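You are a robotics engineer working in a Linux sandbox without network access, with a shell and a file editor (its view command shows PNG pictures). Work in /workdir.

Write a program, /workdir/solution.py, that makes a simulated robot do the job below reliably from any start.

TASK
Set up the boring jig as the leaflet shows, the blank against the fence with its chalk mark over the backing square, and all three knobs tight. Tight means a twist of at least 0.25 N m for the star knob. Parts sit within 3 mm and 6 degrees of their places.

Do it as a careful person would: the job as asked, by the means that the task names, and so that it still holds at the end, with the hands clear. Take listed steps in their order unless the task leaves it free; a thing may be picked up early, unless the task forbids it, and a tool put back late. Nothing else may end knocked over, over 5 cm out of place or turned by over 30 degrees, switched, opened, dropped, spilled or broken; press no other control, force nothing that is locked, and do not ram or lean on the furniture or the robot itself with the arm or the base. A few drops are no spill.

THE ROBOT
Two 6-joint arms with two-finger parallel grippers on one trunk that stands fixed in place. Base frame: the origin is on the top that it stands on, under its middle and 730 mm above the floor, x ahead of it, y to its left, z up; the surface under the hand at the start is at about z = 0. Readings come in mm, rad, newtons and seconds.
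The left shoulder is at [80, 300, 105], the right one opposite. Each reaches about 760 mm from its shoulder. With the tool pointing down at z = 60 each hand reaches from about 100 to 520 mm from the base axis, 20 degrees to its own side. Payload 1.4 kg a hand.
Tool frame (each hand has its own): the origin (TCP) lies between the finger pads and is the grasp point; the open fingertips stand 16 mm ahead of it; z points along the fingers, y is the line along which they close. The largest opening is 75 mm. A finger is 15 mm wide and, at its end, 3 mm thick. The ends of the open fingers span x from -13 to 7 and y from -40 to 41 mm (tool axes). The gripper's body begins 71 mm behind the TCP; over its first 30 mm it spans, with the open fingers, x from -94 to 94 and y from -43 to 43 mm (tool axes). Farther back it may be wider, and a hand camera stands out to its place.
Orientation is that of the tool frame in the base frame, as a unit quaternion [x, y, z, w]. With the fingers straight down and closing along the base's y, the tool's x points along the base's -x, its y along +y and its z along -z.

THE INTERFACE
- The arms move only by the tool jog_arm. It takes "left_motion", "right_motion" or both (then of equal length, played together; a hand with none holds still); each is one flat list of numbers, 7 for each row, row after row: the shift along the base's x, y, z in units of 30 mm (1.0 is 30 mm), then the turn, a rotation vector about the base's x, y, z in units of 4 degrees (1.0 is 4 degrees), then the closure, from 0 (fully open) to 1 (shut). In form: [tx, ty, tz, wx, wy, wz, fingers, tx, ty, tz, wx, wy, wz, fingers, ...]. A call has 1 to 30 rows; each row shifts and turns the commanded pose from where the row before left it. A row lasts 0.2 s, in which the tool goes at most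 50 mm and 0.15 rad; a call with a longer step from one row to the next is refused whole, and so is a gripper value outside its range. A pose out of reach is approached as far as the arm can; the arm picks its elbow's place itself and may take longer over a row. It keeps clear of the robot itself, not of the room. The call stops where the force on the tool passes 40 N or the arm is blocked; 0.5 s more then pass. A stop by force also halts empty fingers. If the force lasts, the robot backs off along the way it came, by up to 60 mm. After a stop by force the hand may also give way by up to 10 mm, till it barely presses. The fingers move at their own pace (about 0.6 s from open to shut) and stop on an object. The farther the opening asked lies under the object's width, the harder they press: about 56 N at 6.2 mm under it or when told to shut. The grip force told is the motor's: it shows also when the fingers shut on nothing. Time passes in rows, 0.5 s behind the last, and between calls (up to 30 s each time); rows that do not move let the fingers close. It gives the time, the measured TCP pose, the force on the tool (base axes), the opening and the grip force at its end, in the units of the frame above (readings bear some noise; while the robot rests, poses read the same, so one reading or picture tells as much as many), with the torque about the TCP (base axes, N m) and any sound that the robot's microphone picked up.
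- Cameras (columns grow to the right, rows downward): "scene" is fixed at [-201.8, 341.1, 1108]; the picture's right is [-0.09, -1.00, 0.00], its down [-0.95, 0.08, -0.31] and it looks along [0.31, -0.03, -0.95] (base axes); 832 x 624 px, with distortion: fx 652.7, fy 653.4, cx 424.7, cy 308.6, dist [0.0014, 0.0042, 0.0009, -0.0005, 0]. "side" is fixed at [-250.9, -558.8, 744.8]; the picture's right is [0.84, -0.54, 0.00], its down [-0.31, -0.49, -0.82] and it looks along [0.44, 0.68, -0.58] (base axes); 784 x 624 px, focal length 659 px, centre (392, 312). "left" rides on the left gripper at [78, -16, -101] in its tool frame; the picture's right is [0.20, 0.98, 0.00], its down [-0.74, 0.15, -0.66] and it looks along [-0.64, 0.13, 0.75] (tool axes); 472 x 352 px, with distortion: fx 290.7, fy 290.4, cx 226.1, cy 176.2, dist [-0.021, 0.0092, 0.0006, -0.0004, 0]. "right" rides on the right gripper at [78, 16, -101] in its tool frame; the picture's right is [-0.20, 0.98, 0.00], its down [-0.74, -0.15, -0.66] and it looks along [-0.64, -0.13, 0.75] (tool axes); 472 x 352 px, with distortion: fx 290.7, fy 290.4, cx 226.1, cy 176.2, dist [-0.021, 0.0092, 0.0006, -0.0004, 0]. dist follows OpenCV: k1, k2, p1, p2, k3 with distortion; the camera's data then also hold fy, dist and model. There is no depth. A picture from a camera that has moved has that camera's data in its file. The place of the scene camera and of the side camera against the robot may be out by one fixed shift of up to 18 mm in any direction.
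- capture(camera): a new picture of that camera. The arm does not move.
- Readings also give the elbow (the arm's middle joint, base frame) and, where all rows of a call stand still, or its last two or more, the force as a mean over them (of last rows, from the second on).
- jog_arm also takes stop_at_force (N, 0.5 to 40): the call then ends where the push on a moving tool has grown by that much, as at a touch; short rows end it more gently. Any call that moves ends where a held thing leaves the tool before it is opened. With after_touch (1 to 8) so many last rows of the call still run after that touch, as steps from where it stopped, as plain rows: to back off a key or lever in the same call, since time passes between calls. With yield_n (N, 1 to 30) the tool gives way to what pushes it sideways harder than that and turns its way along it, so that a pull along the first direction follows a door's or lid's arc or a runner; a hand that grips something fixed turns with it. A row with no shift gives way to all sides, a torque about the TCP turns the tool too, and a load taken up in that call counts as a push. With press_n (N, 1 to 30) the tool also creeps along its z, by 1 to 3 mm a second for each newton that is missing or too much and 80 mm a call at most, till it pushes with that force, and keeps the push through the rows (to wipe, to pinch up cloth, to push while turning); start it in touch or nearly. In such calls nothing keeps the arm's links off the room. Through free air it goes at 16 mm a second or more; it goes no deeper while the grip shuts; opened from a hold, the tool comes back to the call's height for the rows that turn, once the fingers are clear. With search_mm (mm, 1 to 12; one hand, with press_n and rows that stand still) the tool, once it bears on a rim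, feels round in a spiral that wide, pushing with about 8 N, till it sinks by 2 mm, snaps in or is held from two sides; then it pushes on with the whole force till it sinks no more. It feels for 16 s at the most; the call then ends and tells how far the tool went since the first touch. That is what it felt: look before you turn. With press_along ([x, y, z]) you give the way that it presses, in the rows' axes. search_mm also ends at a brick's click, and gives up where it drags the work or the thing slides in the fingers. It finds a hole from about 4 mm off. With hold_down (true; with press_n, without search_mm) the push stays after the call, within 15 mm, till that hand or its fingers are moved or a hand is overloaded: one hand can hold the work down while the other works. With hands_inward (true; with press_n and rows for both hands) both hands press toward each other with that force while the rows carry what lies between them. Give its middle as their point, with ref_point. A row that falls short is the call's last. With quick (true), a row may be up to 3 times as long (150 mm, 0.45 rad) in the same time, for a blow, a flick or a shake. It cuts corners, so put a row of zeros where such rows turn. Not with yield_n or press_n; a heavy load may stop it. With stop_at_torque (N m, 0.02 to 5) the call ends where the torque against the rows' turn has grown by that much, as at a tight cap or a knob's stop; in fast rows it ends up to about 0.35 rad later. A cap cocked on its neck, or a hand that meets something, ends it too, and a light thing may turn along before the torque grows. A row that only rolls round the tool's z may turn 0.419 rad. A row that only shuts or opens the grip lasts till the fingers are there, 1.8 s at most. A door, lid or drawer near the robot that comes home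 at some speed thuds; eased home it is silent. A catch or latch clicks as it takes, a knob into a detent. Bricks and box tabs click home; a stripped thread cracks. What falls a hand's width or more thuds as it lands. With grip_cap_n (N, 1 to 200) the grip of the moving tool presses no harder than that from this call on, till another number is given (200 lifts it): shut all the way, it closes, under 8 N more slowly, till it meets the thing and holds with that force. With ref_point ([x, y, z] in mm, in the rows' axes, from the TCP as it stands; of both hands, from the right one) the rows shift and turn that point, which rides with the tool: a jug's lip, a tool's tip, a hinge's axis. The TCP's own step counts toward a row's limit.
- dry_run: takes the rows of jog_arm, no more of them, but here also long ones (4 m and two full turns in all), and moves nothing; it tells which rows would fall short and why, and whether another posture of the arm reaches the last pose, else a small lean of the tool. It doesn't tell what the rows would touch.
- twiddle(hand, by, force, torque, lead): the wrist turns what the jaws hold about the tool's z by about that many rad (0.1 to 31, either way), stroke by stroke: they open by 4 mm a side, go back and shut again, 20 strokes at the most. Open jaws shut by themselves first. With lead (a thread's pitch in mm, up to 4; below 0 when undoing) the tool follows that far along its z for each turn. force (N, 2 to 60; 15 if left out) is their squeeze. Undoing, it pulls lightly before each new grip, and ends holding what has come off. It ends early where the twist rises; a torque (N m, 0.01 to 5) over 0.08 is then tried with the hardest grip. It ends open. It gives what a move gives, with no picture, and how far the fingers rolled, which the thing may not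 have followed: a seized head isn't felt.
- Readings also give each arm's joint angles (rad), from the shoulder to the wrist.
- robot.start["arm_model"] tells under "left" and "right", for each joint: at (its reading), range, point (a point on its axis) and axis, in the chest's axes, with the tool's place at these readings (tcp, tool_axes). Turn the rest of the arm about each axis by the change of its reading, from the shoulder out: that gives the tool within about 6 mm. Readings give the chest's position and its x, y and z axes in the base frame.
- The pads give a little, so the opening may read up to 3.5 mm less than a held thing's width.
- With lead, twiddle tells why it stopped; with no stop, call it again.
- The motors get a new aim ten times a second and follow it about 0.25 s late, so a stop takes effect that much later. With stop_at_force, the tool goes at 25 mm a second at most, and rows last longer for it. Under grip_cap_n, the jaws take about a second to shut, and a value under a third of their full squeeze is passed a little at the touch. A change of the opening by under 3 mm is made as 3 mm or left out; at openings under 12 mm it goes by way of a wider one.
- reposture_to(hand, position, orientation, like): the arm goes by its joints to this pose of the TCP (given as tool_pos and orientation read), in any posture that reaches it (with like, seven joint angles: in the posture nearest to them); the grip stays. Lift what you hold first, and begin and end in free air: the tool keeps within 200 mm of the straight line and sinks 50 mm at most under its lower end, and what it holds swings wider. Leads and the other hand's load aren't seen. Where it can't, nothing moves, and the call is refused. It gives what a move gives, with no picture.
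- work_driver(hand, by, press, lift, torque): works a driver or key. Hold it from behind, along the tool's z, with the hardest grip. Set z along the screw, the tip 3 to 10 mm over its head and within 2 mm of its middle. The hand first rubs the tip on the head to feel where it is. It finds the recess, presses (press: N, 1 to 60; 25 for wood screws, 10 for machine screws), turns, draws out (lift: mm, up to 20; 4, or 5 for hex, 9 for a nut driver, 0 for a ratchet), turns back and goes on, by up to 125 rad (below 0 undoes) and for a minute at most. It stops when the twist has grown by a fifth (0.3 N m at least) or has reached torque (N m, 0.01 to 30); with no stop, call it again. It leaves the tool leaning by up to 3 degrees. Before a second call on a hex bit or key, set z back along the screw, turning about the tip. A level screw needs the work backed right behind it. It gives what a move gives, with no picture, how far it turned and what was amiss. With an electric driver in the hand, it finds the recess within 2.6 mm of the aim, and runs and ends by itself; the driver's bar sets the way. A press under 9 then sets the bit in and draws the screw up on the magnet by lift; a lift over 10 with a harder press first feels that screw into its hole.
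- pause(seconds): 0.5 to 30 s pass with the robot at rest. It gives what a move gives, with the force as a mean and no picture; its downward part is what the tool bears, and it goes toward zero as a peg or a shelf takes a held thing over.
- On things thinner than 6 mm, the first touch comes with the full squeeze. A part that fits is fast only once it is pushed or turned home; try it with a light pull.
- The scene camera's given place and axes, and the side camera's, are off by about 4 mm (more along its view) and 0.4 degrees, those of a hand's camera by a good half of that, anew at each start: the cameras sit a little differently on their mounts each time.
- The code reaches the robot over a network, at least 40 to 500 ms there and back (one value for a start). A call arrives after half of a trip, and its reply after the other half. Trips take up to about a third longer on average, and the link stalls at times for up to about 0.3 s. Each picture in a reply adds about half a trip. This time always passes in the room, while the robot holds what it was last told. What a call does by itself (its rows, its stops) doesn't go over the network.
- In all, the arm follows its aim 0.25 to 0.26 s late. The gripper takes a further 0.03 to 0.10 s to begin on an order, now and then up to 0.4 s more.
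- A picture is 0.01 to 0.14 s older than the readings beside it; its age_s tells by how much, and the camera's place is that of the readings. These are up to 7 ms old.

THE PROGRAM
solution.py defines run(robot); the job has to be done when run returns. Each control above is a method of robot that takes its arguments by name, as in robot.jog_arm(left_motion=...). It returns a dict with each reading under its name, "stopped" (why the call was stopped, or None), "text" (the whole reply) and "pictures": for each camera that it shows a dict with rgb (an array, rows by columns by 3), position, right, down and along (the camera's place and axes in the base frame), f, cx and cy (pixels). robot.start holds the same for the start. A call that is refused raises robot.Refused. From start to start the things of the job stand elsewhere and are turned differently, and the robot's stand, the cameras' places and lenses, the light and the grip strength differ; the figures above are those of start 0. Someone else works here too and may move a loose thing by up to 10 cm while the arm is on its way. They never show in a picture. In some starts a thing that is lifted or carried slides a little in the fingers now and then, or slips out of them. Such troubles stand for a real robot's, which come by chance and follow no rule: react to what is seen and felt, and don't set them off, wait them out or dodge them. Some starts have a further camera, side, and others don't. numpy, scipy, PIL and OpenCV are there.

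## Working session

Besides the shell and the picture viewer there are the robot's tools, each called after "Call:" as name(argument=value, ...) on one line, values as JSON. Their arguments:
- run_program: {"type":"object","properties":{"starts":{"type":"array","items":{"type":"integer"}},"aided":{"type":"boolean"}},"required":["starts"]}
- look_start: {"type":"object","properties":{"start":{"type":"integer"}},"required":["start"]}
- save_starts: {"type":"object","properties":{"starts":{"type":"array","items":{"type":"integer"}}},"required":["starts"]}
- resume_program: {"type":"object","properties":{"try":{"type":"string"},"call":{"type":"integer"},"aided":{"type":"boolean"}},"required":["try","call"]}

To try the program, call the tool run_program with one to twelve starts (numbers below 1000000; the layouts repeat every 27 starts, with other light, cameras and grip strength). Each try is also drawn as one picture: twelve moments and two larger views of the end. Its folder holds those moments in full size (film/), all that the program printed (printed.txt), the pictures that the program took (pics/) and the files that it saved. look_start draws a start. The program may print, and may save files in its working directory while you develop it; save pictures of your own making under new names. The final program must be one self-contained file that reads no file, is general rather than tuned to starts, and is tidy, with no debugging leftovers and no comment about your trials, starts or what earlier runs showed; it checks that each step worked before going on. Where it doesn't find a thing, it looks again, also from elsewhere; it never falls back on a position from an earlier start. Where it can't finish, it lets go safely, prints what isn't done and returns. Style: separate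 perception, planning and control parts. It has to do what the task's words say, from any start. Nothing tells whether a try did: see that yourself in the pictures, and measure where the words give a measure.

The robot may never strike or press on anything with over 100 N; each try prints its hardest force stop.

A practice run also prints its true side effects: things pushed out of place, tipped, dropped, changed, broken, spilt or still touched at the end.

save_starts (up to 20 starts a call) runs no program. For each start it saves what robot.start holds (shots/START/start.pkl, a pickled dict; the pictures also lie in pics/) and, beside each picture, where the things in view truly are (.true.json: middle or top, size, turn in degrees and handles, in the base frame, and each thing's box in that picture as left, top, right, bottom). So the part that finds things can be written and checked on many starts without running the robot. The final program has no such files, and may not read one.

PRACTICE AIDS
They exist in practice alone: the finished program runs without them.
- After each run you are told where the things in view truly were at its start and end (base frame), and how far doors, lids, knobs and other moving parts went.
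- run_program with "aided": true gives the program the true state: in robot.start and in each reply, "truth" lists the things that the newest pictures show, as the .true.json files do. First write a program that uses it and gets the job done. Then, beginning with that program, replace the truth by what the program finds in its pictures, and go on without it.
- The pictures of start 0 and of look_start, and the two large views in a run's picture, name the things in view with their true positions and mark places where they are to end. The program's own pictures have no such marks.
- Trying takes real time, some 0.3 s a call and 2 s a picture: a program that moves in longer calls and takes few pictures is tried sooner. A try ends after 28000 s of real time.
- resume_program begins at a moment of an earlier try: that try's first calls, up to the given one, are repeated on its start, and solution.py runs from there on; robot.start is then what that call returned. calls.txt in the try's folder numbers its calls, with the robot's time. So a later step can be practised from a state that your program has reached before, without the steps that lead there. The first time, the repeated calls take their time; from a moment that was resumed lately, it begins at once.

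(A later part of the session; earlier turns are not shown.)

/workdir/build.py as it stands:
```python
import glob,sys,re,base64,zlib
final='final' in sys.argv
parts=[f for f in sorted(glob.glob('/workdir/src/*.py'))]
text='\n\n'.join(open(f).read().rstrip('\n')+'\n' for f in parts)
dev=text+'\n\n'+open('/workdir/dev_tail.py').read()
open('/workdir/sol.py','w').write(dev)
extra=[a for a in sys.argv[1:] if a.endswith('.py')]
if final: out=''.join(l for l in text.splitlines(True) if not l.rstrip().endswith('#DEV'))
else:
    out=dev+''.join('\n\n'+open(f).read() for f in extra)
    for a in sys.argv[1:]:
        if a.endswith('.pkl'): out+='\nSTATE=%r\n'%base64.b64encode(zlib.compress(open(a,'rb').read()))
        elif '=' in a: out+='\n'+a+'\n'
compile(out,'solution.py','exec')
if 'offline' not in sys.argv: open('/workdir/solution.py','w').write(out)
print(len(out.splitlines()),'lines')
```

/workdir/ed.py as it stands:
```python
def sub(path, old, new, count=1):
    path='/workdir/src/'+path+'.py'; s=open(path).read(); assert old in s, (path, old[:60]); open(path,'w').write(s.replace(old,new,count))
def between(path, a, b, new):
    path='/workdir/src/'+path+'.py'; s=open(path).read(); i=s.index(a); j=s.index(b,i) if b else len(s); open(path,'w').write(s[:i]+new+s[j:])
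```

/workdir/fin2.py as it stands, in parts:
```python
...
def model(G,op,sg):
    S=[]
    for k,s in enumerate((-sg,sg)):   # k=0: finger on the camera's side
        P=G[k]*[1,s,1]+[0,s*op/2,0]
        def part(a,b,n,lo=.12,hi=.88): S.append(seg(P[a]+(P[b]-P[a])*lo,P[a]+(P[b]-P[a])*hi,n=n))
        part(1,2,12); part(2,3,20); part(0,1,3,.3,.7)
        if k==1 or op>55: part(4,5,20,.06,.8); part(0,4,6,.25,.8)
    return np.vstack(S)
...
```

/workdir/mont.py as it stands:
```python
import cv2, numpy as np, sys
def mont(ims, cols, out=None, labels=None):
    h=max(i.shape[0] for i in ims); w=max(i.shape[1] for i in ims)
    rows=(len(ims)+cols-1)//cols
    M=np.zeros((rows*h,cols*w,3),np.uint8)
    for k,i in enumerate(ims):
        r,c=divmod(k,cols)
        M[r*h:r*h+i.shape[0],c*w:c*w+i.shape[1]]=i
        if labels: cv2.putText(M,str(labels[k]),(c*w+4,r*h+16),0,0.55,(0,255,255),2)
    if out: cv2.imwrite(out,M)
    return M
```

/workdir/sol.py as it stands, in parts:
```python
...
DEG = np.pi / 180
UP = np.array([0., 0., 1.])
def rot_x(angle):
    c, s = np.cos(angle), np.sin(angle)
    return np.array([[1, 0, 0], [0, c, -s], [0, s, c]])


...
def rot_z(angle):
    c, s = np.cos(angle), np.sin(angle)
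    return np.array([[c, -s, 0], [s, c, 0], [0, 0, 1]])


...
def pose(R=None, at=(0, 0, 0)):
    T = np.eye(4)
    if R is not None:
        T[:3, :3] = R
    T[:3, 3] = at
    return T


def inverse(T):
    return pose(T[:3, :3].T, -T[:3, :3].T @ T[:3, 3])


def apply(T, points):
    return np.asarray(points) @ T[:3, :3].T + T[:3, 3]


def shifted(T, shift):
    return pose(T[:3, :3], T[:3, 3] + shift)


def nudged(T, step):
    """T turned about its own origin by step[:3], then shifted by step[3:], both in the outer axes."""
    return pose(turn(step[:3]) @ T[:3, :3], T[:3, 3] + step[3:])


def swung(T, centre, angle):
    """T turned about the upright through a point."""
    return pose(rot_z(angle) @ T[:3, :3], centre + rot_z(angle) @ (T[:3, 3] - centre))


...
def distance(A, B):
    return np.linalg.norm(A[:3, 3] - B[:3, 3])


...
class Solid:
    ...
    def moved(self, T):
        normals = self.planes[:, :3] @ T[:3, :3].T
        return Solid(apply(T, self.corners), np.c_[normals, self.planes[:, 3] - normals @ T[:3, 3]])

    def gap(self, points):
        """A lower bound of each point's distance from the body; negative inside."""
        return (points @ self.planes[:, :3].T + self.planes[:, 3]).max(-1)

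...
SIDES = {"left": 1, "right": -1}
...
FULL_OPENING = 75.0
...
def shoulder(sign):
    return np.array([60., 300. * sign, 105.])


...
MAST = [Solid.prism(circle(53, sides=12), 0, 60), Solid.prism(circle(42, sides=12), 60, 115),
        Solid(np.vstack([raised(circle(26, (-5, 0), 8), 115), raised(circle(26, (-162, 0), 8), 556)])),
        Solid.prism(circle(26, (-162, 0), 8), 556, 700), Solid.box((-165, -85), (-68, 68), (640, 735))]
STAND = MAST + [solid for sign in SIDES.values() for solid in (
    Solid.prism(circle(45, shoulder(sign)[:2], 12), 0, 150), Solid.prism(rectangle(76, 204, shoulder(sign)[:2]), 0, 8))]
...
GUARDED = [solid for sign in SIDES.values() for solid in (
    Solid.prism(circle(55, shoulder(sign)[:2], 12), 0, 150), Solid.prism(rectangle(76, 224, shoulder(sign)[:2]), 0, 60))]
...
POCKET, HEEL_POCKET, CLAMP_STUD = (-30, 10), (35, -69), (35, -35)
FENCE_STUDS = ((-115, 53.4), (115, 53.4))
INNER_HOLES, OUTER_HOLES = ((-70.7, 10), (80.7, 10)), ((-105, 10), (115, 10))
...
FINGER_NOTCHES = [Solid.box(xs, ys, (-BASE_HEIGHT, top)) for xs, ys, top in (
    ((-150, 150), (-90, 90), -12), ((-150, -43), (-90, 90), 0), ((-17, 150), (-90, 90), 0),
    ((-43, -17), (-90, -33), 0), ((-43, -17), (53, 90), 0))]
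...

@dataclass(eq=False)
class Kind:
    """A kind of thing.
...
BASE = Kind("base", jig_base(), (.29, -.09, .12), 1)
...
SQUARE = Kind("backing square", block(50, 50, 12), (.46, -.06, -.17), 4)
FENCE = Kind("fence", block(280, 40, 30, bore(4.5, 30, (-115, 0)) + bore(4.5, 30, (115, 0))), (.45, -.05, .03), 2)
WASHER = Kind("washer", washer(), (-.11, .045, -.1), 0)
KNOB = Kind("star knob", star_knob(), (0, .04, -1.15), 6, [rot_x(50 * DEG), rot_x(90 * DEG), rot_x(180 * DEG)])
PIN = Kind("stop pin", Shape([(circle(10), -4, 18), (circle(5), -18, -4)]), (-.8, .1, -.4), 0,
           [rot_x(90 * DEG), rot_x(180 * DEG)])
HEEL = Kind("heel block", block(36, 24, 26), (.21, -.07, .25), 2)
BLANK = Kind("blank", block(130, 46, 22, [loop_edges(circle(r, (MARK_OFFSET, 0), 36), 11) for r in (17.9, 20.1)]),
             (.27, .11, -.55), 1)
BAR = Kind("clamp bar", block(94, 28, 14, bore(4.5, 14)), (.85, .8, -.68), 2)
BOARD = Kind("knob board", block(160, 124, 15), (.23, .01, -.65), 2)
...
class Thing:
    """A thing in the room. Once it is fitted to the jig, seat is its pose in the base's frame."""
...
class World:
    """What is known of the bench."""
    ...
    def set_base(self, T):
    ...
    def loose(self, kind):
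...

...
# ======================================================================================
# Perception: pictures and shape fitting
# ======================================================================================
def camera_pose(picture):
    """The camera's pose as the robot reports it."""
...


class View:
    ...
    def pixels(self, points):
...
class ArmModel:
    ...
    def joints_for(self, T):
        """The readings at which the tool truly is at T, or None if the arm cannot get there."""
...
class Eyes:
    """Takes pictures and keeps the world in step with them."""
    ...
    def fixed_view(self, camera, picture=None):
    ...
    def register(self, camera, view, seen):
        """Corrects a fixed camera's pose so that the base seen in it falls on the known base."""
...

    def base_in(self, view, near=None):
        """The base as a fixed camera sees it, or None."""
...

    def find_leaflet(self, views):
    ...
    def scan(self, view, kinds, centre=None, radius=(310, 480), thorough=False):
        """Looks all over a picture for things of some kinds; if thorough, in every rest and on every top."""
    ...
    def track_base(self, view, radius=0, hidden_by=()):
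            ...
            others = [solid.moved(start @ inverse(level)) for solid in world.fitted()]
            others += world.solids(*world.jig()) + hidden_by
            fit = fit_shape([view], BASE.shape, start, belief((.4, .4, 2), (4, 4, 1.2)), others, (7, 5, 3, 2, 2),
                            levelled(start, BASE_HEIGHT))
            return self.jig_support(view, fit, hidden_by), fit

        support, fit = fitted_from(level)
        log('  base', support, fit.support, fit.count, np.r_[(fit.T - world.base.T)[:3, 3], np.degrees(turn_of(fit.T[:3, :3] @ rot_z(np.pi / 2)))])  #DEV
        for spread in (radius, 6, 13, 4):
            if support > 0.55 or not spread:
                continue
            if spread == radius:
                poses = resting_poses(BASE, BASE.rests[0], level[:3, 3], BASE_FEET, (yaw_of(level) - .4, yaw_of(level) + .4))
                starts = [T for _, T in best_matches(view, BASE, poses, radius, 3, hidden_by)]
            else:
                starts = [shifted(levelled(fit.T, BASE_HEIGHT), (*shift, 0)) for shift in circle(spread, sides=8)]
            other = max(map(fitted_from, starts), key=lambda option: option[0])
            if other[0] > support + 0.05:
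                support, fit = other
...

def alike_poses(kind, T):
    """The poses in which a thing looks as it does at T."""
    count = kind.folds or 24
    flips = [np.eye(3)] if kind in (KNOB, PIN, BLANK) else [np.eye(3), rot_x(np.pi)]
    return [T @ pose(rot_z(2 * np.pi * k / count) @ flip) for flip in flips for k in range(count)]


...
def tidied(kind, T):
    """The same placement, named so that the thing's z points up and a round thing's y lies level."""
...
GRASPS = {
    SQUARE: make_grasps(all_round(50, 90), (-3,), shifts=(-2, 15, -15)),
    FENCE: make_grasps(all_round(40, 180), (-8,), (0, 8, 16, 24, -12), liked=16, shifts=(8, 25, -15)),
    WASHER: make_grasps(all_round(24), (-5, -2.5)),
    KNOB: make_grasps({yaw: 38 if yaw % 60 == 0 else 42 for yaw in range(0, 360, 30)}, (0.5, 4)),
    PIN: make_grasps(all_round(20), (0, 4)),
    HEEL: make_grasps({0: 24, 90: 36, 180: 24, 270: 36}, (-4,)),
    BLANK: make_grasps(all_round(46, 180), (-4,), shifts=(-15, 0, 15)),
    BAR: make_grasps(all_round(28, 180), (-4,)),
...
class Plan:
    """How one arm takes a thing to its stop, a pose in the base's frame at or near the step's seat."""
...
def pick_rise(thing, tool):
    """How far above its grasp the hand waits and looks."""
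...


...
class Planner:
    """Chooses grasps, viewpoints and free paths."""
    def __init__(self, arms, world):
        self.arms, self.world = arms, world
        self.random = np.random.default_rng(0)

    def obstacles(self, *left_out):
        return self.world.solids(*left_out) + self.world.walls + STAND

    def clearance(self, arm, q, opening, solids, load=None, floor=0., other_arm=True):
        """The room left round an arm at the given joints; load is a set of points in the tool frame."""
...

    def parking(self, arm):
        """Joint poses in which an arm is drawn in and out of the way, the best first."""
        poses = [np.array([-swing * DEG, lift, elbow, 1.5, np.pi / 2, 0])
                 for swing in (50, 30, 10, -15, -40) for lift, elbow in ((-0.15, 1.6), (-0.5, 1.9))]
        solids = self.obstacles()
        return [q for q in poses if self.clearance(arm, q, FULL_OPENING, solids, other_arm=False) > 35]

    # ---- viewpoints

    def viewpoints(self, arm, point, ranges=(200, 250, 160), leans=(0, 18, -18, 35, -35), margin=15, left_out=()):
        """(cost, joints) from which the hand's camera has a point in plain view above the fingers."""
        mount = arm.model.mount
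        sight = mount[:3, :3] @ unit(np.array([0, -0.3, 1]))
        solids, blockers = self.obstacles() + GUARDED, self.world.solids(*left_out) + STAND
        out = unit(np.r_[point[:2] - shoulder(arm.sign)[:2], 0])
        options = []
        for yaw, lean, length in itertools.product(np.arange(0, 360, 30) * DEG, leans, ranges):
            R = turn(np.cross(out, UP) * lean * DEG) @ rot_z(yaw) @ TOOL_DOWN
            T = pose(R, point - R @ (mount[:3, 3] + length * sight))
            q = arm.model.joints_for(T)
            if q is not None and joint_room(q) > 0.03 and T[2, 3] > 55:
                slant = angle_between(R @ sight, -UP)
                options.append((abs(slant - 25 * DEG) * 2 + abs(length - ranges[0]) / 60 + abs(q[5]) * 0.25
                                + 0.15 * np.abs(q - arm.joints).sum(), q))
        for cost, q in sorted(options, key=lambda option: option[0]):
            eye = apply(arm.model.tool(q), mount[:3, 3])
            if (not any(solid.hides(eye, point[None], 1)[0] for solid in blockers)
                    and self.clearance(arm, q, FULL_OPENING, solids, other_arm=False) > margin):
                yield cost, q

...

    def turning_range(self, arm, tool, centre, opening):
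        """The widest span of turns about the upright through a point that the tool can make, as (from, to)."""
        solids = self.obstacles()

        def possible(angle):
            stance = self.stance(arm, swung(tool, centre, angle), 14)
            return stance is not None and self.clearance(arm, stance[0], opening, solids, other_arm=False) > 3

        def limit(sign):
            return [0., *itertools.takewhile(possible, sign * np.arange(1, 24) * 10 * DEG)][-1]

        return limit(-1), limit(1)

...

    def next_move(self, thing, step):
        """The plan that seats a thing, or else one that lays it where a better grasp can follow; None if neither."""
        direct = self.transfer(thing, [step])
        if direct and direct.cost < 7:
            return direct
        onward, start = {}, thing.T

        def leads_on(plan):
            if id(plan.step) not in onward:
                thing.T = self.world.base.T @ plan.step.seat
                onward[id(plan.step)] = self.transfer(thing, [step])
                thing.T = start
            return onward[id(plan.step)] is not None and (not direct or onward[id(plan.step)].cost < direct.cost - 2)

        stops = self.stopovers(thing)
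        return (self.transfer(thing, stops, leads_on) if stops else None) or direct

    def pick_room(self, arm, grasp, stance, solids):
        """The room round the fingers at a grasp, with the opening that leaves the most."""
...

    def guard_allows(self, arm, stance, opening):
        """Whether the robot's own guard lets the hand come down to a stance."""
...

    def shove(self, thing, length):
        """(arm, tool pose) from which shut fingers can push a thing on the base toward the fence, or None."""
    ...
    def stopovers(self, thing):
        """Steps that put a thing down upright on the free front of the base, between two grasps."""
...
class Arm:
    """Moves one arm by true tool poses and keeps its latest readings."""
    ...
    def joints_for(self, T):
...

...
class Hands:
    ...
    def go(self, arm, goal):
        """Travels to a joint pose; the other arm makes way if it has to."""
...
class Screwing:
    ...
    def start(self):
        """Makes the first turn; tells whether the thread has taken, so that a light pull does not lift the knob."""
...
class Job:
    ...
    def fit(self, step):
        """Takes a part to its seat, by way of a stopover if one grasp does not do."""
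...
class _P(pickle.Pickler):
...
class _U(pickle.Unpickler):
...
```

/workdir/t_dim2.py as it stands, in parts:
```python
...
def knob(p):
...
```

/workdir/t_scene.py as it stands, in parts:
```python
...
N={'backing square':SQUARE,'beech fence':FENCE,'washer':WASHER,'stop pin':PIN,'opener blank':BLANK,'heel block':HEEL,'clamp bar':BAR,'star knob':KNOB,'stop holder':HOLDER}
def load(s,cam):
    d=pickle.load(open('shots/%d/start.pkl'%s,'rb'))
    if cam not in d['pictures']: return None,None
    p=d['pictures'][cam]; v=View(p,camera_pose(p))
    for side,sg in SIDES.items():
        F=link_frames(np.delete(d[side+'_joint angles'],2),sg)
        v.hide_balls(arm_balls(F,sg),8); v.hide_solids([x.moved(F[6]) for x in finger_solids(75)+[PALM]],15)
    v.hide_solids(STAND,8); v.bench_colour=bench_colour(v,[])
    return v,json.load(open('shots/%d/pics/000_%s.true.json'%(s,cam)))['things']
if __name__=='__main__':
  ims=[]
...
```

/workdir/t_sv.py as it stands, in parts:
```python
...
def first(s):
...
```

```bash
cd /workdir; cat > e4.py <<'E'
from ed import *
F='8_planning'
sub('7_eyes','''        for spread in (radius, 6, 13, 4):
            if support > 0.55 or not spread:
                continue''','''        for spread in (radius, 6, 13, 3):
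            if spread == 0 or (spread > 3 and support > 0.55):
                continue''')
between(F,'@dataclass(eq=False)\nclass Step','def alike_poses','''def offset(x=0., y=0., z=0., yaw=0.):
    """A nudge by so many mm and degrees."""
    return np.array([0, 0, yaw * DEG, x, y, z])


@dataclass(eq=False)
class Step:
    """One part to fit.

    seat: its pose in the base's frame. touch: how far above the seat it can first touch.
    stops: the offsets from the seat to which it may be lowered, the best first.
    onward: offsets from that stop through which it is then led before it is let go.
    leeway: how far above its stop it may stay.
    ground: what the fingers must clear there.
    """
    kind: Kind
    seat: np.ndarray
    touch: float
    where: str = ""
    stops: tuple = (offset(),)
    onward: tuple = ()
    leeway: float = 2.
    ground: list = field(default_factory=lambda: BASE.shape.solids)

    @property
    def name(self):
        return f"{self.where} {self.kind.name}".strip()


THREAD_LENGTH, THREAD_PITCH = 5.4, 1.25
LOOK_RISE = 13  # how far above its first touch a held part is looked at
RELEASE = 6  # how much wider than a part the fingers open to let it go
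KNOB_OPENING = 56  # at which the fingers can go round a knob


def leaflet_steps():
    """The parts in the leaflet's order.

    The blank comes down askew, clear of the pins, and is swung in between them to a finger's width from the fence.
    """
    def pair(kind, places, z, touch, **details):
        return [Step(kind, pose(at=(*place, z)), touch, where, **details) for place, where in zip(places, ("left", "right"))]

    thread = dict(stops=(offset(z=THREAD_LENGTH),), onward=(offset(yaw=-45), offset(yaw=-90)))
    return [Step(SQUARE, pose(at=(*POCKET, -6)), 12, ground=FINGER_NOTCHES + BASE.shape.solids[1:]),
            Step(FENCE, pose(at=(0, FENCE_STUDS[0][1], 15)), 40),
            *pair(WASHER, FENCE_STUDS, 31.5, 10, stops=(offset(z=3),), leeway=4),
            *pair(KNOB, FENCE_STUDS, 45, 7, **thread),
            *pair(PIN, INNER_HOLES, 4, 14, stops=(offset(), offset(z=7)), leeway=3),
            Step(HEEL, pose(at=(*HEEL_POCKET, 9)), 4),
            Step(BLANK, pose(at=(5, 10.4, 11)), 22, stops=(offset(-0.5, -21.3, 1.5, 12),), leeway=3,
                 onward=(offset(3.5, 1.9, 0, -1), offset(1.9, 5.4, 0, -6), offset(0.5, 9.3, 0, -12),
                         offset(0.5, 9.3, -2.5, -12))),
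            Step(BAR, pose(rot_z(np.pi / 2), (*CLAMP_STUD, 29)), 21),
            Step(KNOB, pose(at=(*CLAMP_STUD, 48)), 7, "clamp", **thread)]


''')
sub(F,'shifts=(-15, 0, 15)),','shifts=(0, -15, 15)),')
sub(F,'''        self.random = np.random.default_rng(0)
''','''        self.random = np.random.default_rng(0)
        self.shunned = []  # tool poses at which something went wrong
''')
between(F,'    def turning_range','    def next_move','''    def dislike(self, tool):
        """The cost of a tool pose for leaning and for being like one at which something went wrong."""
        return 2 * (1 + tool[2, 2]) + 2 * sum(distance(tool, T) < 20 and np.trace(tool[:3, :3].T @ T[:3, :3]) > 2.75
                                              for T in self.shunned)

    def turning_range(self, arm, tool, centre):
        """The widest span of turns about the upright through a point that the tool can make, as (from, to)."""
        solids = self.obstacles() + GUARDED

        def possible(angle):
            stance = self.stance(arm, swung(tool, centre, angle), 8)
            return stance is not None and self.clearance(arm, stance[0], KNOB_OPENING, solids, other_arm=False) > 3

        def limit(sign):
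            return [0., *itertools.takewhile(possible, sign * np.arange(24) * 10 * DEG)][-1]

        return limit(-1), limit(1)

    def wrench(self, knob):
        """(arm, grasp, span of turns): the way to grip a knob on its stud that gives the longest strokes, or None."""
        options = []
        for arm, grasp in itertools.product(self.arms, GRASPS[KNOB]):
            tool = knob.T @ grasp.T
            stance = self.stance(arm, tool, 26) if grasp.width < 40 and grasp.cost < 1 else None
            if stance:
                cost = 3 * grasp.cost + self.dislike(tool) + (0 if arm.model.calibrated else 2)
                options.append((cost + stance[2] + 0.2 * abs(arm.sign * stance[0][5] + 1.6), cost, arm, grasp))
        best = (np.inf, None)
        for _, cost, arm, grasp in sorted(options, key=lambda option: option[0]):
            if cost < best[0] - 0.5:
                low, high = self.turning_range(arm, knob.T @ grasp.T, knob.T[:3, 3])
                cost += 4 - (high - low + 0.02) // (60 * DEG)
                best = (cost, (arm, grasp, (low, high))) if high - low > 65 * DEG and cost < best[0] else best
        return best[1]

    def placing(self, arm, goal, step):
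        """The joints at a goal and the cost of putting a thing there; None if that cannot be done."""
        steepest = np.cos(15 * DEG) if step.kind is KNOB and step.touch else 0.55
        stance = self.stance(arm, goal, step.touch + LOOK_RISE) if goal[2, 2] < -steepest else None
        if stance is None:
            return None
        overhang = max(self.world.base.solids()[0].gap(np.r_[apply(goal, (-60, 0, 20))[:2], 20]) + 20, 0)
        return stance[0], stance[2] + overhang / 50 + self.dislike(goal) + (0 if arm.model.calibrated else 3)

    def put_room(self, arm, grasp, step, stop, solids):
        """The room round the hand on its way down to a stop and onward from there; negative if out of reach."""
        stances = [self.stance(arm, self.world.base.T @ nudged(stop, nudge) @ grasp.T, step.touch + LOOK_RISE)
                   for nudge in (offset(), *step.onward)]
        if not all(stances):
            return -1.
        return min(self.clearance(arm, q, grasp.width + RELEASE, solids, other_arm=False)
                   for stance in stances for q in stance[:2])

    def transfer(self, thing, steps, suits=lambda plan: True):
        """The best plan to take a thing to a stop of one of the steps with a single grasp, or None."""
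        base, kind = self.world.base, thing.kind
        near = self.obstacles()
        far = self.obstacles(thing, base) + [solid.moved(base.T) for solid in steps[0].ground]
        stops = [(step, nudged(seat, nudge), rank) for step in steps for seat in alike_poses(kind, step.seat)
                 for rank, nudge in enumerate(step.stops)]
        targets = base.T @ np.array([stop for _, stop, _ in stops])
        options, placings = [], {}
        for arm, grasp in itertools.product(self.arms, GRASPS[kind]):
            tool = thing.T @ grasp.T
            pick = self.stance(arm, tool, pick_rise(thing, tool)) if tool[2, 2] < -0.55 else None
            cost = pick and grasp.cost + pick[2] + self.dislike(tool)
            for (step, stop, rank), goal in zip(stops, targets @ grasp.T) if pick else ():
                key = (arm.sign, (np.round(goal[:3], 2) + 0).tobytes())
                if key not in placings:
                    placings[key] = self.placing(arm, goal, step)
                if placings[key]:
                    q, awkward = placings[key]
                    options.append((cost + awkward + rank + 0.1 * abs(pick[0][5] - q[5]), arm, grasp, pick, key, step, stop))
        best, rooms, allowed = None, {}, {}
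        for cost, arm, grasp, pick, key, step, stop in sorted(options, key=lambda option: option[0]):
            if best and cost > best.cost - 0.2:
                break
            if (arm, grasp) not in rooms:
                rooms[arm, grasp] = self.pick_room(arm, grasp, pick, near)
            room, opening = rooms[arm, grasp]
            if room < 0.8:
                continue
            if key not in rooms:
                rooms[key] = self.put_room(arm, grasp, step, stop, far)
            plan = Plan(arm, grasp, opening, step, stop, cost + max(6 - room, 0) / 2 + max(4 - rooms[key], 0) / 2)
            if rooms[key] >= 0.8 and (best is None or plan.cost < best.cost) and suits(plan):
                if (arm, grasp) not in allowed:
                    allowed[arm, grasp] = self.guard_allows(arm, pick, opening)
                best = plan if allowed[arm, grasp] else best
        return best

    def way_back(self, plan, origin):
        """A plan that lays the held thing down again: a small one on the base, else where it came from."""
        arm, base, thing = plan.arm, self.world.base.T, plan.arm.load
        options = [(np.inf, Step(thing.kind, inverse(base) @ origin, 0), inverse(base) @ origin)]
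        for step in self.stopovers(thing) if thing.kind.shape.radius < 40 else ():
            for stop in alike_poses(thing.kind, step.seat):
                placing = self.placing(arm, base @ stop @ plan.grasp.T, step)
                if placing:
                    options.append((placing[1] + 0.3 * np.abs(placing[0] - arm.joints).sum(), step, stop))
        for cost, step, stop in sorted(options, key=lambda option: option[0]):
            if cost == np.inf or self.put_room(arm, plan.grasp, step, stop, self.obstacles()) > -1e-3:
                return replace(plan, step=step, stop=stop)

''')
sub(F,'''    # ---- viewpoints
''','''    def headroom(self, arm):
        """How far the hand has to rise before its fingers can open fully."""
        solids, openings = self.obstacles(), np.linspace(arm.opening, FULL_OPENING, 4)
        for rise in range(0, 72, 8):
            q = arm.model.joints_for(shifted(arm.tool, UP * rise))
            if q is None:
                return max(rise - 8, 0)
            if all(self.clearance(arm, q, opening, solids, other_arm=False) > 5 for opening in openings):
                break
        return rise

    # ---- viewpoints
''')
sub(F,'''        solids, blockers = self.obstacles() + GUARDED, self.world.solids(*left_out) + STAND
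''','''        solids = self.obstacles() + GUARDED
        blockers = [solid for solid in self.world.solids(*left_out) + STAND if solid.gap(point) > 0]
''')
E
python3 e4.py; python3 build.py offline; cat > t_plan.py <<'E'
from t_scene import *
from sol import *
import sol,time,os
class R: pass
Arm.may_reach=lambda s,a,q,o: Planner([s],None).clearance(s,q,o,GUARDED+MAST,floor=-100,other_arm=False)>0
def truth_world(s):
    fn='v/world_%d.pkl'%s
    d=pickle.load(open('shots/%d/start.pkl'%s,'rb')); r=R(); r.start=d
    arms=[Arm(r,x) for x in SIDES]; w=World(); eyes=Eyes(r,arms,w)
    for a in arms: a.model.mount=inverse(a.read_pose)@camera_pose(d['pictures'][a.side])
    if os.path.exists(fn):
        L=sol._U(open(fn,'rb')).load(); w.set_base(L[0].T); w.things+=L[1:]; return arms,w
    v=eyes.fixed_view('scene',d['pictures']['scene']); B=eyes.base_in(v)
    T=pose(rot_z(-np.pi/2),(228 if B[0,3]<253 else 278,B[1,3] if B[1,3]>420 else round(B[1,3]/50)*50,38)); w.set_base(T); eyes.register('scene',v,B); eyes.find_leaflet([v]); eyes.scan(v,[BOARD])
    seen=[]
    for ss in (s,s+27):
      for cam in ('scene','side','left','right'):
        try: tr=json.load(open('shots/%d/pics/000_%s.true.json'%(ss,cam)))['things']
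        except Exception: continue
        for t in tr:
            k=N.get(t['name'])
            if k is None or any(np.linalg.norm(np.subtract(t['centre'],c))<8 for c in seen): continue
            seen.append(t['centre']); yaw=t['yaw']*DEG+(np.pi/2 if k is BAR else 0)
            w.things.append(Thing(k,pose(rot_z(yaw)@rot_x(t['tilt']*DEG),t['centre'])))
    sol._P(open(fn,'wb')).dump(w.things)
    return arms,w
if __name__=='__main__':
  for s in map(int,sys.argv[1:]):
    arms,w=truth_world(s); pl=Planner(arms,w); out=[]; t0=time.time()
    min(arms,key=lambda arm: np.linalg.norm(shoulder(arm.sign)-w.base.T[:3,3]-(0,60,0))).model.calibrated=True
    for st in leaflet_steps():
        done=False; txt=''
        for th in sorted(w.loose(st.kind),key=lambda t:-t.T[2,2]):
            for k in range(3):
                th.T=tidied(th.kind,th.T)
                p=pl.next_move(th,st)
                if p is None: txt+='NONE%s '%th.T[:3,3].astype(int); break
                p.arm.model.calibrated=True
                txt+='%s%+d/%.0f '%(p.arm.side[0],p.grasp.pitch,p.cost); th.T=w.base.T@p.stop
                if p.step is st: done=True; break
            if done: break
        if not done:
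            th=(w.loose(st.kind) or [Thing(st.kind,None)])[0]
            if th not in w.things: w.things.append(th)
        th.seat=st.seat
        if st.kind is BLANK:
            th.seat=shifted(st.seat,(0,-12,0)); w.set_base(w.base.T); c=pl.shove(th,12); txt+='push '+(c[0].side[0] if c else 'NONE'); th.seat=st.seat
        w.set_base(w.base.T)
        if st.kind is KNOB:
            c=pl.wrench(th); txt+='T'+('%s%+d:%d'%(c[0].side[0],c[1].pitch,np.degrees(c[2][1]-c[2][0])+.5) if c else 'NONE')
        out.append(st.kind.name.split()[-1][:3]+':'+txt.strip())
    print(s,w.base.T[:2,3].astype(int),'|'.join(out),round(time.time()-t0),flush=True)
E
cat shots/0/pics/000_scene.true.json | head -c 1200; (timeout 560 python3 t_plan.py $(seq 0 2 26) > o1.txt 2>&1 &  timeout 560 python3 t_plan.py $(seq 1 2 26) > o2.txt 2>&1; wait); cat o1.txt o2.txt | sort -n
```

```text
2428 lines
{"time_s": 0.0, "things": [{"name": "backing square", "centre": [171.0, 40.0, 6.0], "size": [50.0, 50.0, 12.0], "yaw": -85.0, "tilt": 0, "foot_top_z": [0.0, 12.0], "box": [553, 270, 588, 303]}, {"name": "beech fence", "centre": [369.0, 344.0, 15.0], "size": [280.0, 40.0, 30.0], "yaw": -85.0, "tilt": 0, "foot_top_z": [0.0, 30.0], "box": [314, 172, 469, 221]}, {"name": "washer", "centre": [267.0, 607.0, 25.0], "size": [24.0, 23.0, 3.0], "yaw": -86.0, "tilt": 0, "foot_top_z": [23.0, 26.0], "box": [240, 251, 254, 264]}, {"name": "stop pin", "centre": [104.0, 613.0, 18.0], "size": [20.0, 20.0, 36.0], "yaw": -111.0, "tilt": 0, "foot_top_z": [0.0, 36.0], "box": [235, 339, 251, 354]}, {"name": "washer", "centre": [217.0, 604.0, 25.0], "size": [24.0, 23.0, 3.0], "yaw": -86.0, "tilt": 0, "foot_top_z": [23.0, 26.0], "box": [242, 277, 255, 290]}, {"name": "stop pin", "centre": [75.0, 560.0, 10.0], "size": [20.0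, 20.0, 36.0], "yaw": 146.0, "tilt": 90, "foot_top_z": [-4.0, 24.0], "box": [265, 353, 287, 370]}, {"name": "opener blank", "centre": [295.0, 62.0, 11.0], "size": [130.0, 46.0, 22.0], "yaw": -11.0, "tilt": 0, "foot_top_z": [0.0, 22.0], "box": [533, 188, 564, 259]}, {"name": "heel block",0 [228 300] squ:l+0/1|fen:l+16/0|was:l+0/2|was:l+0/2|kno:l+0/1 Tl+0:240|kno:l+0/0 Tl+0:240|pin:l+0/0|pin:NONE[ 75 560  10]|blo:l+0/0 l-12/1|bla:l+12/3 push l|bar:l+12/1 l+0/2|kno:l+0/0 Tl+0:120 5
1 [278 -50] squ:r+0/4|fen:r+16/0|was:l+0/2|was:l-24/4|kno:l+0/1 Tl+0:240|kno:l+0/0 r+0/0 Tr+0:240|pin:r+0/0|pin:r+0/0|blo:r-12/1|bla:r+0/1 push r|bar:r+0/0|kno:l+12/1 Tr+0:240 6
2 [278 350] squ:l+0/1 l+0/3|fen:l+16/0|was:l+0/2|was:l+0/2|kno:l+0/1 Tl+0:240|kno:l+0/0 Tl+0:240|pin:l+0/1|pin:l+0/1|blo:l+0/0|bla:l+12/3 push l|bar:l+0/0|kno:l+0/1 Tl+0:250 8
3 [278 459] squ:l+0/1|fen:l+16/0|was:l+24/4|was:l+0/2|kno:l+35/3 l+12/1 Tl+0:230|kno:l+24/2 l+0/0 Tl+0:240|pin:l+0/0|pin:l+0/0|blo:l+0/0|bla:l+0/1 push l|bar:l+0/0|kno:l+0/1 Tl+0:250 5
4 [278 150] squ:l+0/1|fen:l+16/1|was:l+0/2|was:l+0/2|kno:l+0/1 Tl+0:240|kno:l+12/1 Tl+0:230|pin:l+0/0|pin:l+0/0|blo:r+0/3|bla:l+12/3 push l|bar:l+12/1|kno:l+0/0 Tl+0:240 5
5 [228   0] squ:r+0/6|fen:l+16/0|was:l+0/2|was:l-12/3|kno:l+0/0 Tl+0:240|kno:l+0/0 r+0/0 Tr+0:240|pin:l+0/0|pin:r+0/0|blo:r+0/0|bla:r+0/1 push r|bar:r+0/0|kno:l+0/0 Tr+0:240 7
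6 [278 150] squ:l+24/3|fen:l+16/0|was:l+0/2|was:l+0/2|kno:l+0/1 Tl+0:240|kno:l+12/1 Tl+0:230|pin:l+0/0|pin:l-12/1|blo:l+0/0|bla:l+24/3 push l|bar:l+12/2|kno:NONE[390 311  19] Tl+0:240 6
7 [278 446] squ:l-24/2 l+0/3|fen:l+16/0|was:l-12/3|was:l+0/3|kno:l+35/3 l+0/1 Tl+0:230|kno:l+24/2 l+0/0 Tl+0:240|pin:l+0/0|pin:l-24/2|blo:l-12/1|bla:l+0/1 push l|bar:l+0/0|kno:l+0/1 Tl+0:240 7
8 [278 -50] squ:l+35/4|fen:r+16/3|was:l+0/2|was:l-24/4|kno:l+0/1 Tl+0:240|kno:l+0/0 r+0/0 Tr+0:240|pin:l+0/0|pin:r+0/0|blo:r+0/0|bla:r+0/1 push r|bar:r+0/0|kno:l+12/1 Tr+0:240 6
9 [278 -50] squ:r+0/4|fen:r+16/0|was:l+0/2|was:l-24/4|kno:l+0/1 Tl+0:240|kno:l+0/0 r+0/0 Tr+0:240|pin:l+0/0|pin:l-12/1|blo:l-12/2|bla:r+0/0 l+12/3 push r|bar:r+0/0|kno:l+12/2 Tr+0:240 6
10 [278 -50] squ:r+0/4|fen:r+16/1|was:l+0/2|was:l-24/4|kno:l+0/1 Tl+0:240|kno:r+12/1 Tr+0:240|pin:r+0/0|pin:l-12/1|blo:r+0/0|bla:r+0/0 l+12/3 push r|bar:r+0/0|kno:NONE[361 276  19] Tr+0:240 5
11 [228 300] squ:l+0/1|fen:l+16/0|was:l+0/2|was:l+0/2|kno:l+0/1 Tl+0:240|kno:l+0/0 Tl+0:240|pin:l+0/0|pin:l+0/1|blo:l-12/2|bla:l+12/3 push l|bar:NONE[109  10   7]|kno:l+0/0 Tl+0:120 5
12 [278 250] squ:l+0/1|fen:l+16/0|was:l+0/2|was:l+0/2|kno:l+0/1 Tl+0:240|kno:l+0/0 Tl+0:240|pin:l+0/1|pin:l+0/0|blo:l+0/0|bla:l+0/2 push l|bar:l+12/1|kno:l+0/0 Tl+0:250 5
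13 [278 -50] squ:NONE[  83 -157    6]|fen:l+24/1|was:l+0/2|was:l-24/4|kno:l+0/1 Tl+0:240|kno:l+0/0 r+0/3 Tr+0:240|pin:l+0/0|pin:r-12/1|blo:r+0/0|bla:r+0/0 l+12/3 push r|bar:r+0/0|kno:l+12/1 Tr+0:240 11
14 [228   0] squ:l+0/1|fen:l+16/0|was:l+0/2|was:l-12/3|kno:l+0/0 Tl+0:240|kno:l+0/0 r+0/3 Tr+0:240|pin:r+0/0|pin:l-12/1|blo:r+0/0|bla:r+0/0 l+12/3 push r|bar:r+0/0|kno:l+0/1 Tr+0:240 8
15 [278 200] squ:l+0/1|fen:l+16/0|was:l+0/2|was:l+0/2|kno:l+0/1 Tl+0:240|kno:l+0/0 Tl+0:240|pin:l+0/1|pin:l+0/0|blo:l+0/0|bla:l+24/3 push l|bar:r-24/6|kno:l+12/1 Tl+0:240 5
16 [278  50] squ:l+0/1|fen:l+16/0|was:l+0/2|was:l-12/3|kno:l+0/0 Tl+0:240|kno:l+0/0 r+12/4 Tr+0:240|pin:l+0/0|pin:r+0/0|blo:r-12/1|bla:r+0/2 push r|bar:r+0/0|kno:l+0/1 Tl+0:240 6
17 [278  50] squ:r+0/6 l+0/3|fen:r+16/0|was:l+0/2|was:l-12/3|kno:l+0/0 Tl+0:240|kno:l+0/0 r+0/0 Tr+0:240|pin:l+0/0|pin:l+0/0|blo:l+0/0|bla:r+0/1 push r|bar:r+0/0|kno:l+12/1 Tl+0:240 11
18 [278 150] squ:l+0/1|fen:l+16/0|was:l+0/2|was:l+0/2|kno:l+0/1 Tl+0:240|kno:l+12/1 Tl+0:230|pin:l+0/0|pin:l+0/1|blo:l+0/0|bla:l-24/2 l+12/3 push l|bar:l+12/1|kno:l+45/4 l+0/0 Tl+0:240 7
19 [278 200] squ:l+0/1|fen:l+16/0|was:l+0/2|was:l+0/2|kno:l+0/1 Tl+0:240|kno:l+0/0 Tl+0:240|pin:l-12/1|pin:l-12/1|blo:l+0/0|bla:l+24/3 push l|bar:l+24/2|kno:l+0/0 Tl+0:240 5
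20 [228  50] squ:l+12/2|fen:l+16/0|was:l+0/2|was:l+0/2|kno:l+0/0 Tl+0:240|kno:l+12/1 Tl+12:180|pin:l+0/0|pin:l+0/0|blo:l+0/0|bla:NONE[ 189 -244   11] push l|bar:r+0/3|kno:l+0/0 Tl+0:230 7
21 [278 150] squ:l+0/1|fen:l+16/1|was:l+0/2|was:l+0/2|kno:l+0/1 Tl+0:240|kno:l+12/1 Tl+0:230|pin:l+0/0|pin:l+0/0|blo:r+0/3|bla:r+24/3 push l|bar:l+12/1|kno:l+45/4 l+0/0 Tl+0:240 6
22 [278 150] squ:l-12/2|fen:l+16/0|was:l+0/2|was:l+0/2|kno:l+0/1 Tl+0:240|kno:l+12/1 Tl+0:230|pin:l+0/1|pin:l+0/0|blo:l+0/0|bla:r+24/6 push l|bar:r-12/2|kno:l+0/0 Tl+0:240 6
23 [278 250] squ:l+0/1|fen:l+16/0|was:l+0/2|was:l+0/2|kno:l+0/1 Tl+0:240|kno:l+0/0 Tl+0:240|pin:l+0/1|pin:l+0/0|blo:l+12/1|bla:l+12/3 push l|bar:NONE[ 44 113   7]|kno:NONE[473 489  19] Tl+0:250 5
24 [278 350] squ:l+0/1|fen:l+16/0|was:l+0/2|was:l+0/2|kno:l+0/1 Tl+0:240|kno:l+0/0 Tl+0:240|pin:l+0/0|pin:l+0/1|blo:l+0/0|bla:l+12/3 push l|bar:l+12/3 l+0/2|kno:l+35/2 l+0/0 Tl+0:250 5
25 [278 200] squ:l+24/3|fen:l+16/0|was:l+0/2|was:l+0/2|kno:l+0/1 Tl+0:240|kno:l+0/0 Tl+0:240|pin:l+0/1|pin:l-12/1|blo:l+12/1|bla:l-12/2 push l|bar:r-24/6|kno:l+0/0 Tl+0:240 5
26 [228 300] squ:l+24/3|fen:l+16/0|was:l+0/2|was:l+0/2|kno:l+0/1 Tl+0:240|kno:l+0/0 Tl+0:240|pin:l+12/1|pin:l-43/5|blo:l+0/0 l-12/1|bla:l+12/3 push l|bar:l+0/0|kno:l+0/0 Tl+0:120 5
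```

```bash
cd /workdir; cat > t_aw.py <<'E'
from t_scene import *
ims=[];lab=[]
for s,at in ((0,(75,560,10)),(26,None),(6,(390,311,19)),(10,(361,276,19)),(23,(473,489,19)),(18,None),(11,(109,10,7)),(13,(83,-157,6)),(20,(189,-244,11)),(23,(44,113,7))):
    for ss,cam in ((s,'scene'),(s,'side'),(s+27,'side')):
        try: v,tr=load(ss,cam)
        except Exception: continue
        if v is None: continue
        if at is None: at=[t['centre'] for t in tr if t['tilt']>30 and t['name'] in N][0]
        u,w=v.pixels(np.array(at,float)).astype(int); r=60
        im=cv2.copyMakeBorder(v.rgb[...,::-1],r,r,r,r,cv2.BORDER_CONSTANT)[max(w,0):w+2*r,max(u,0):u+2*r]
        if im.shape[:2]==(120,120): ims.append(cv2.resize(im,(300,300),interpolation=cv2.INTER_CUBIC)); lab.append('%d %s'%(ss,cam))
        if cam=='side': break
    print(s,[(t['name'],t['centre'],t['yaw'],t['tilt'],t['foot_top_z']) for t in load(s,'scene')[1] if np.linalg.norm(np.subtract(t['centre'],at))<70])
mont(ims,6,'v/a.png',lab)
E
python3 t_aw.py
```

```text
0 [('stop pin', [104.0, 613.0, 18.0], -111.0, 0, [0.0, 36.0]), ('stop pin', [75.0, 560.0, 10.0], 146.0, 90, [-4.0, 24.0])]
26 [('stop pin', [80.0, 611.0, 10.0], -9.0, 90, [-2.0, 22.0])]
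6 [('star knob', [390.0, 311.0, 19.0], 148.0, 90, [0.0, 38.0])]
10 [('washer', [325.0, 224.0, 25.0], -86.0, 0, [23.0, 26.0]), ('stop pin', [343.0, 308.0, 18.0], 44.0, 0, [0.0, 36.0]), ('star knob', [361.0, 276.0, 19.0], 10.0, 90, [-9.0, 47.0])]
23 [('star knob', [473.0, 489.0, 19.0], -154.0, 90, [-9.0, 47.0])]
18 [('star knob', [372.0, 496.0, 15.0], 113.0, 50, [-14.0, 44.0])]
11 [('clamp bar', [109.0, 10.0, 7.0], 158.0, 0, [0.0, 14.0])]
13 [('backing square', [83.0, -157.0, 6.0], -179.0, 0, [0.0, 12.0])]
20 [('opener blank', [189.0, -244.0, 11.0], 12.0, 0, [0.0, 22.0])]
23 [('clamp bar', [44.0, 113.0, 7.0], -167.0, 0, [0.0, 14.0])]
```

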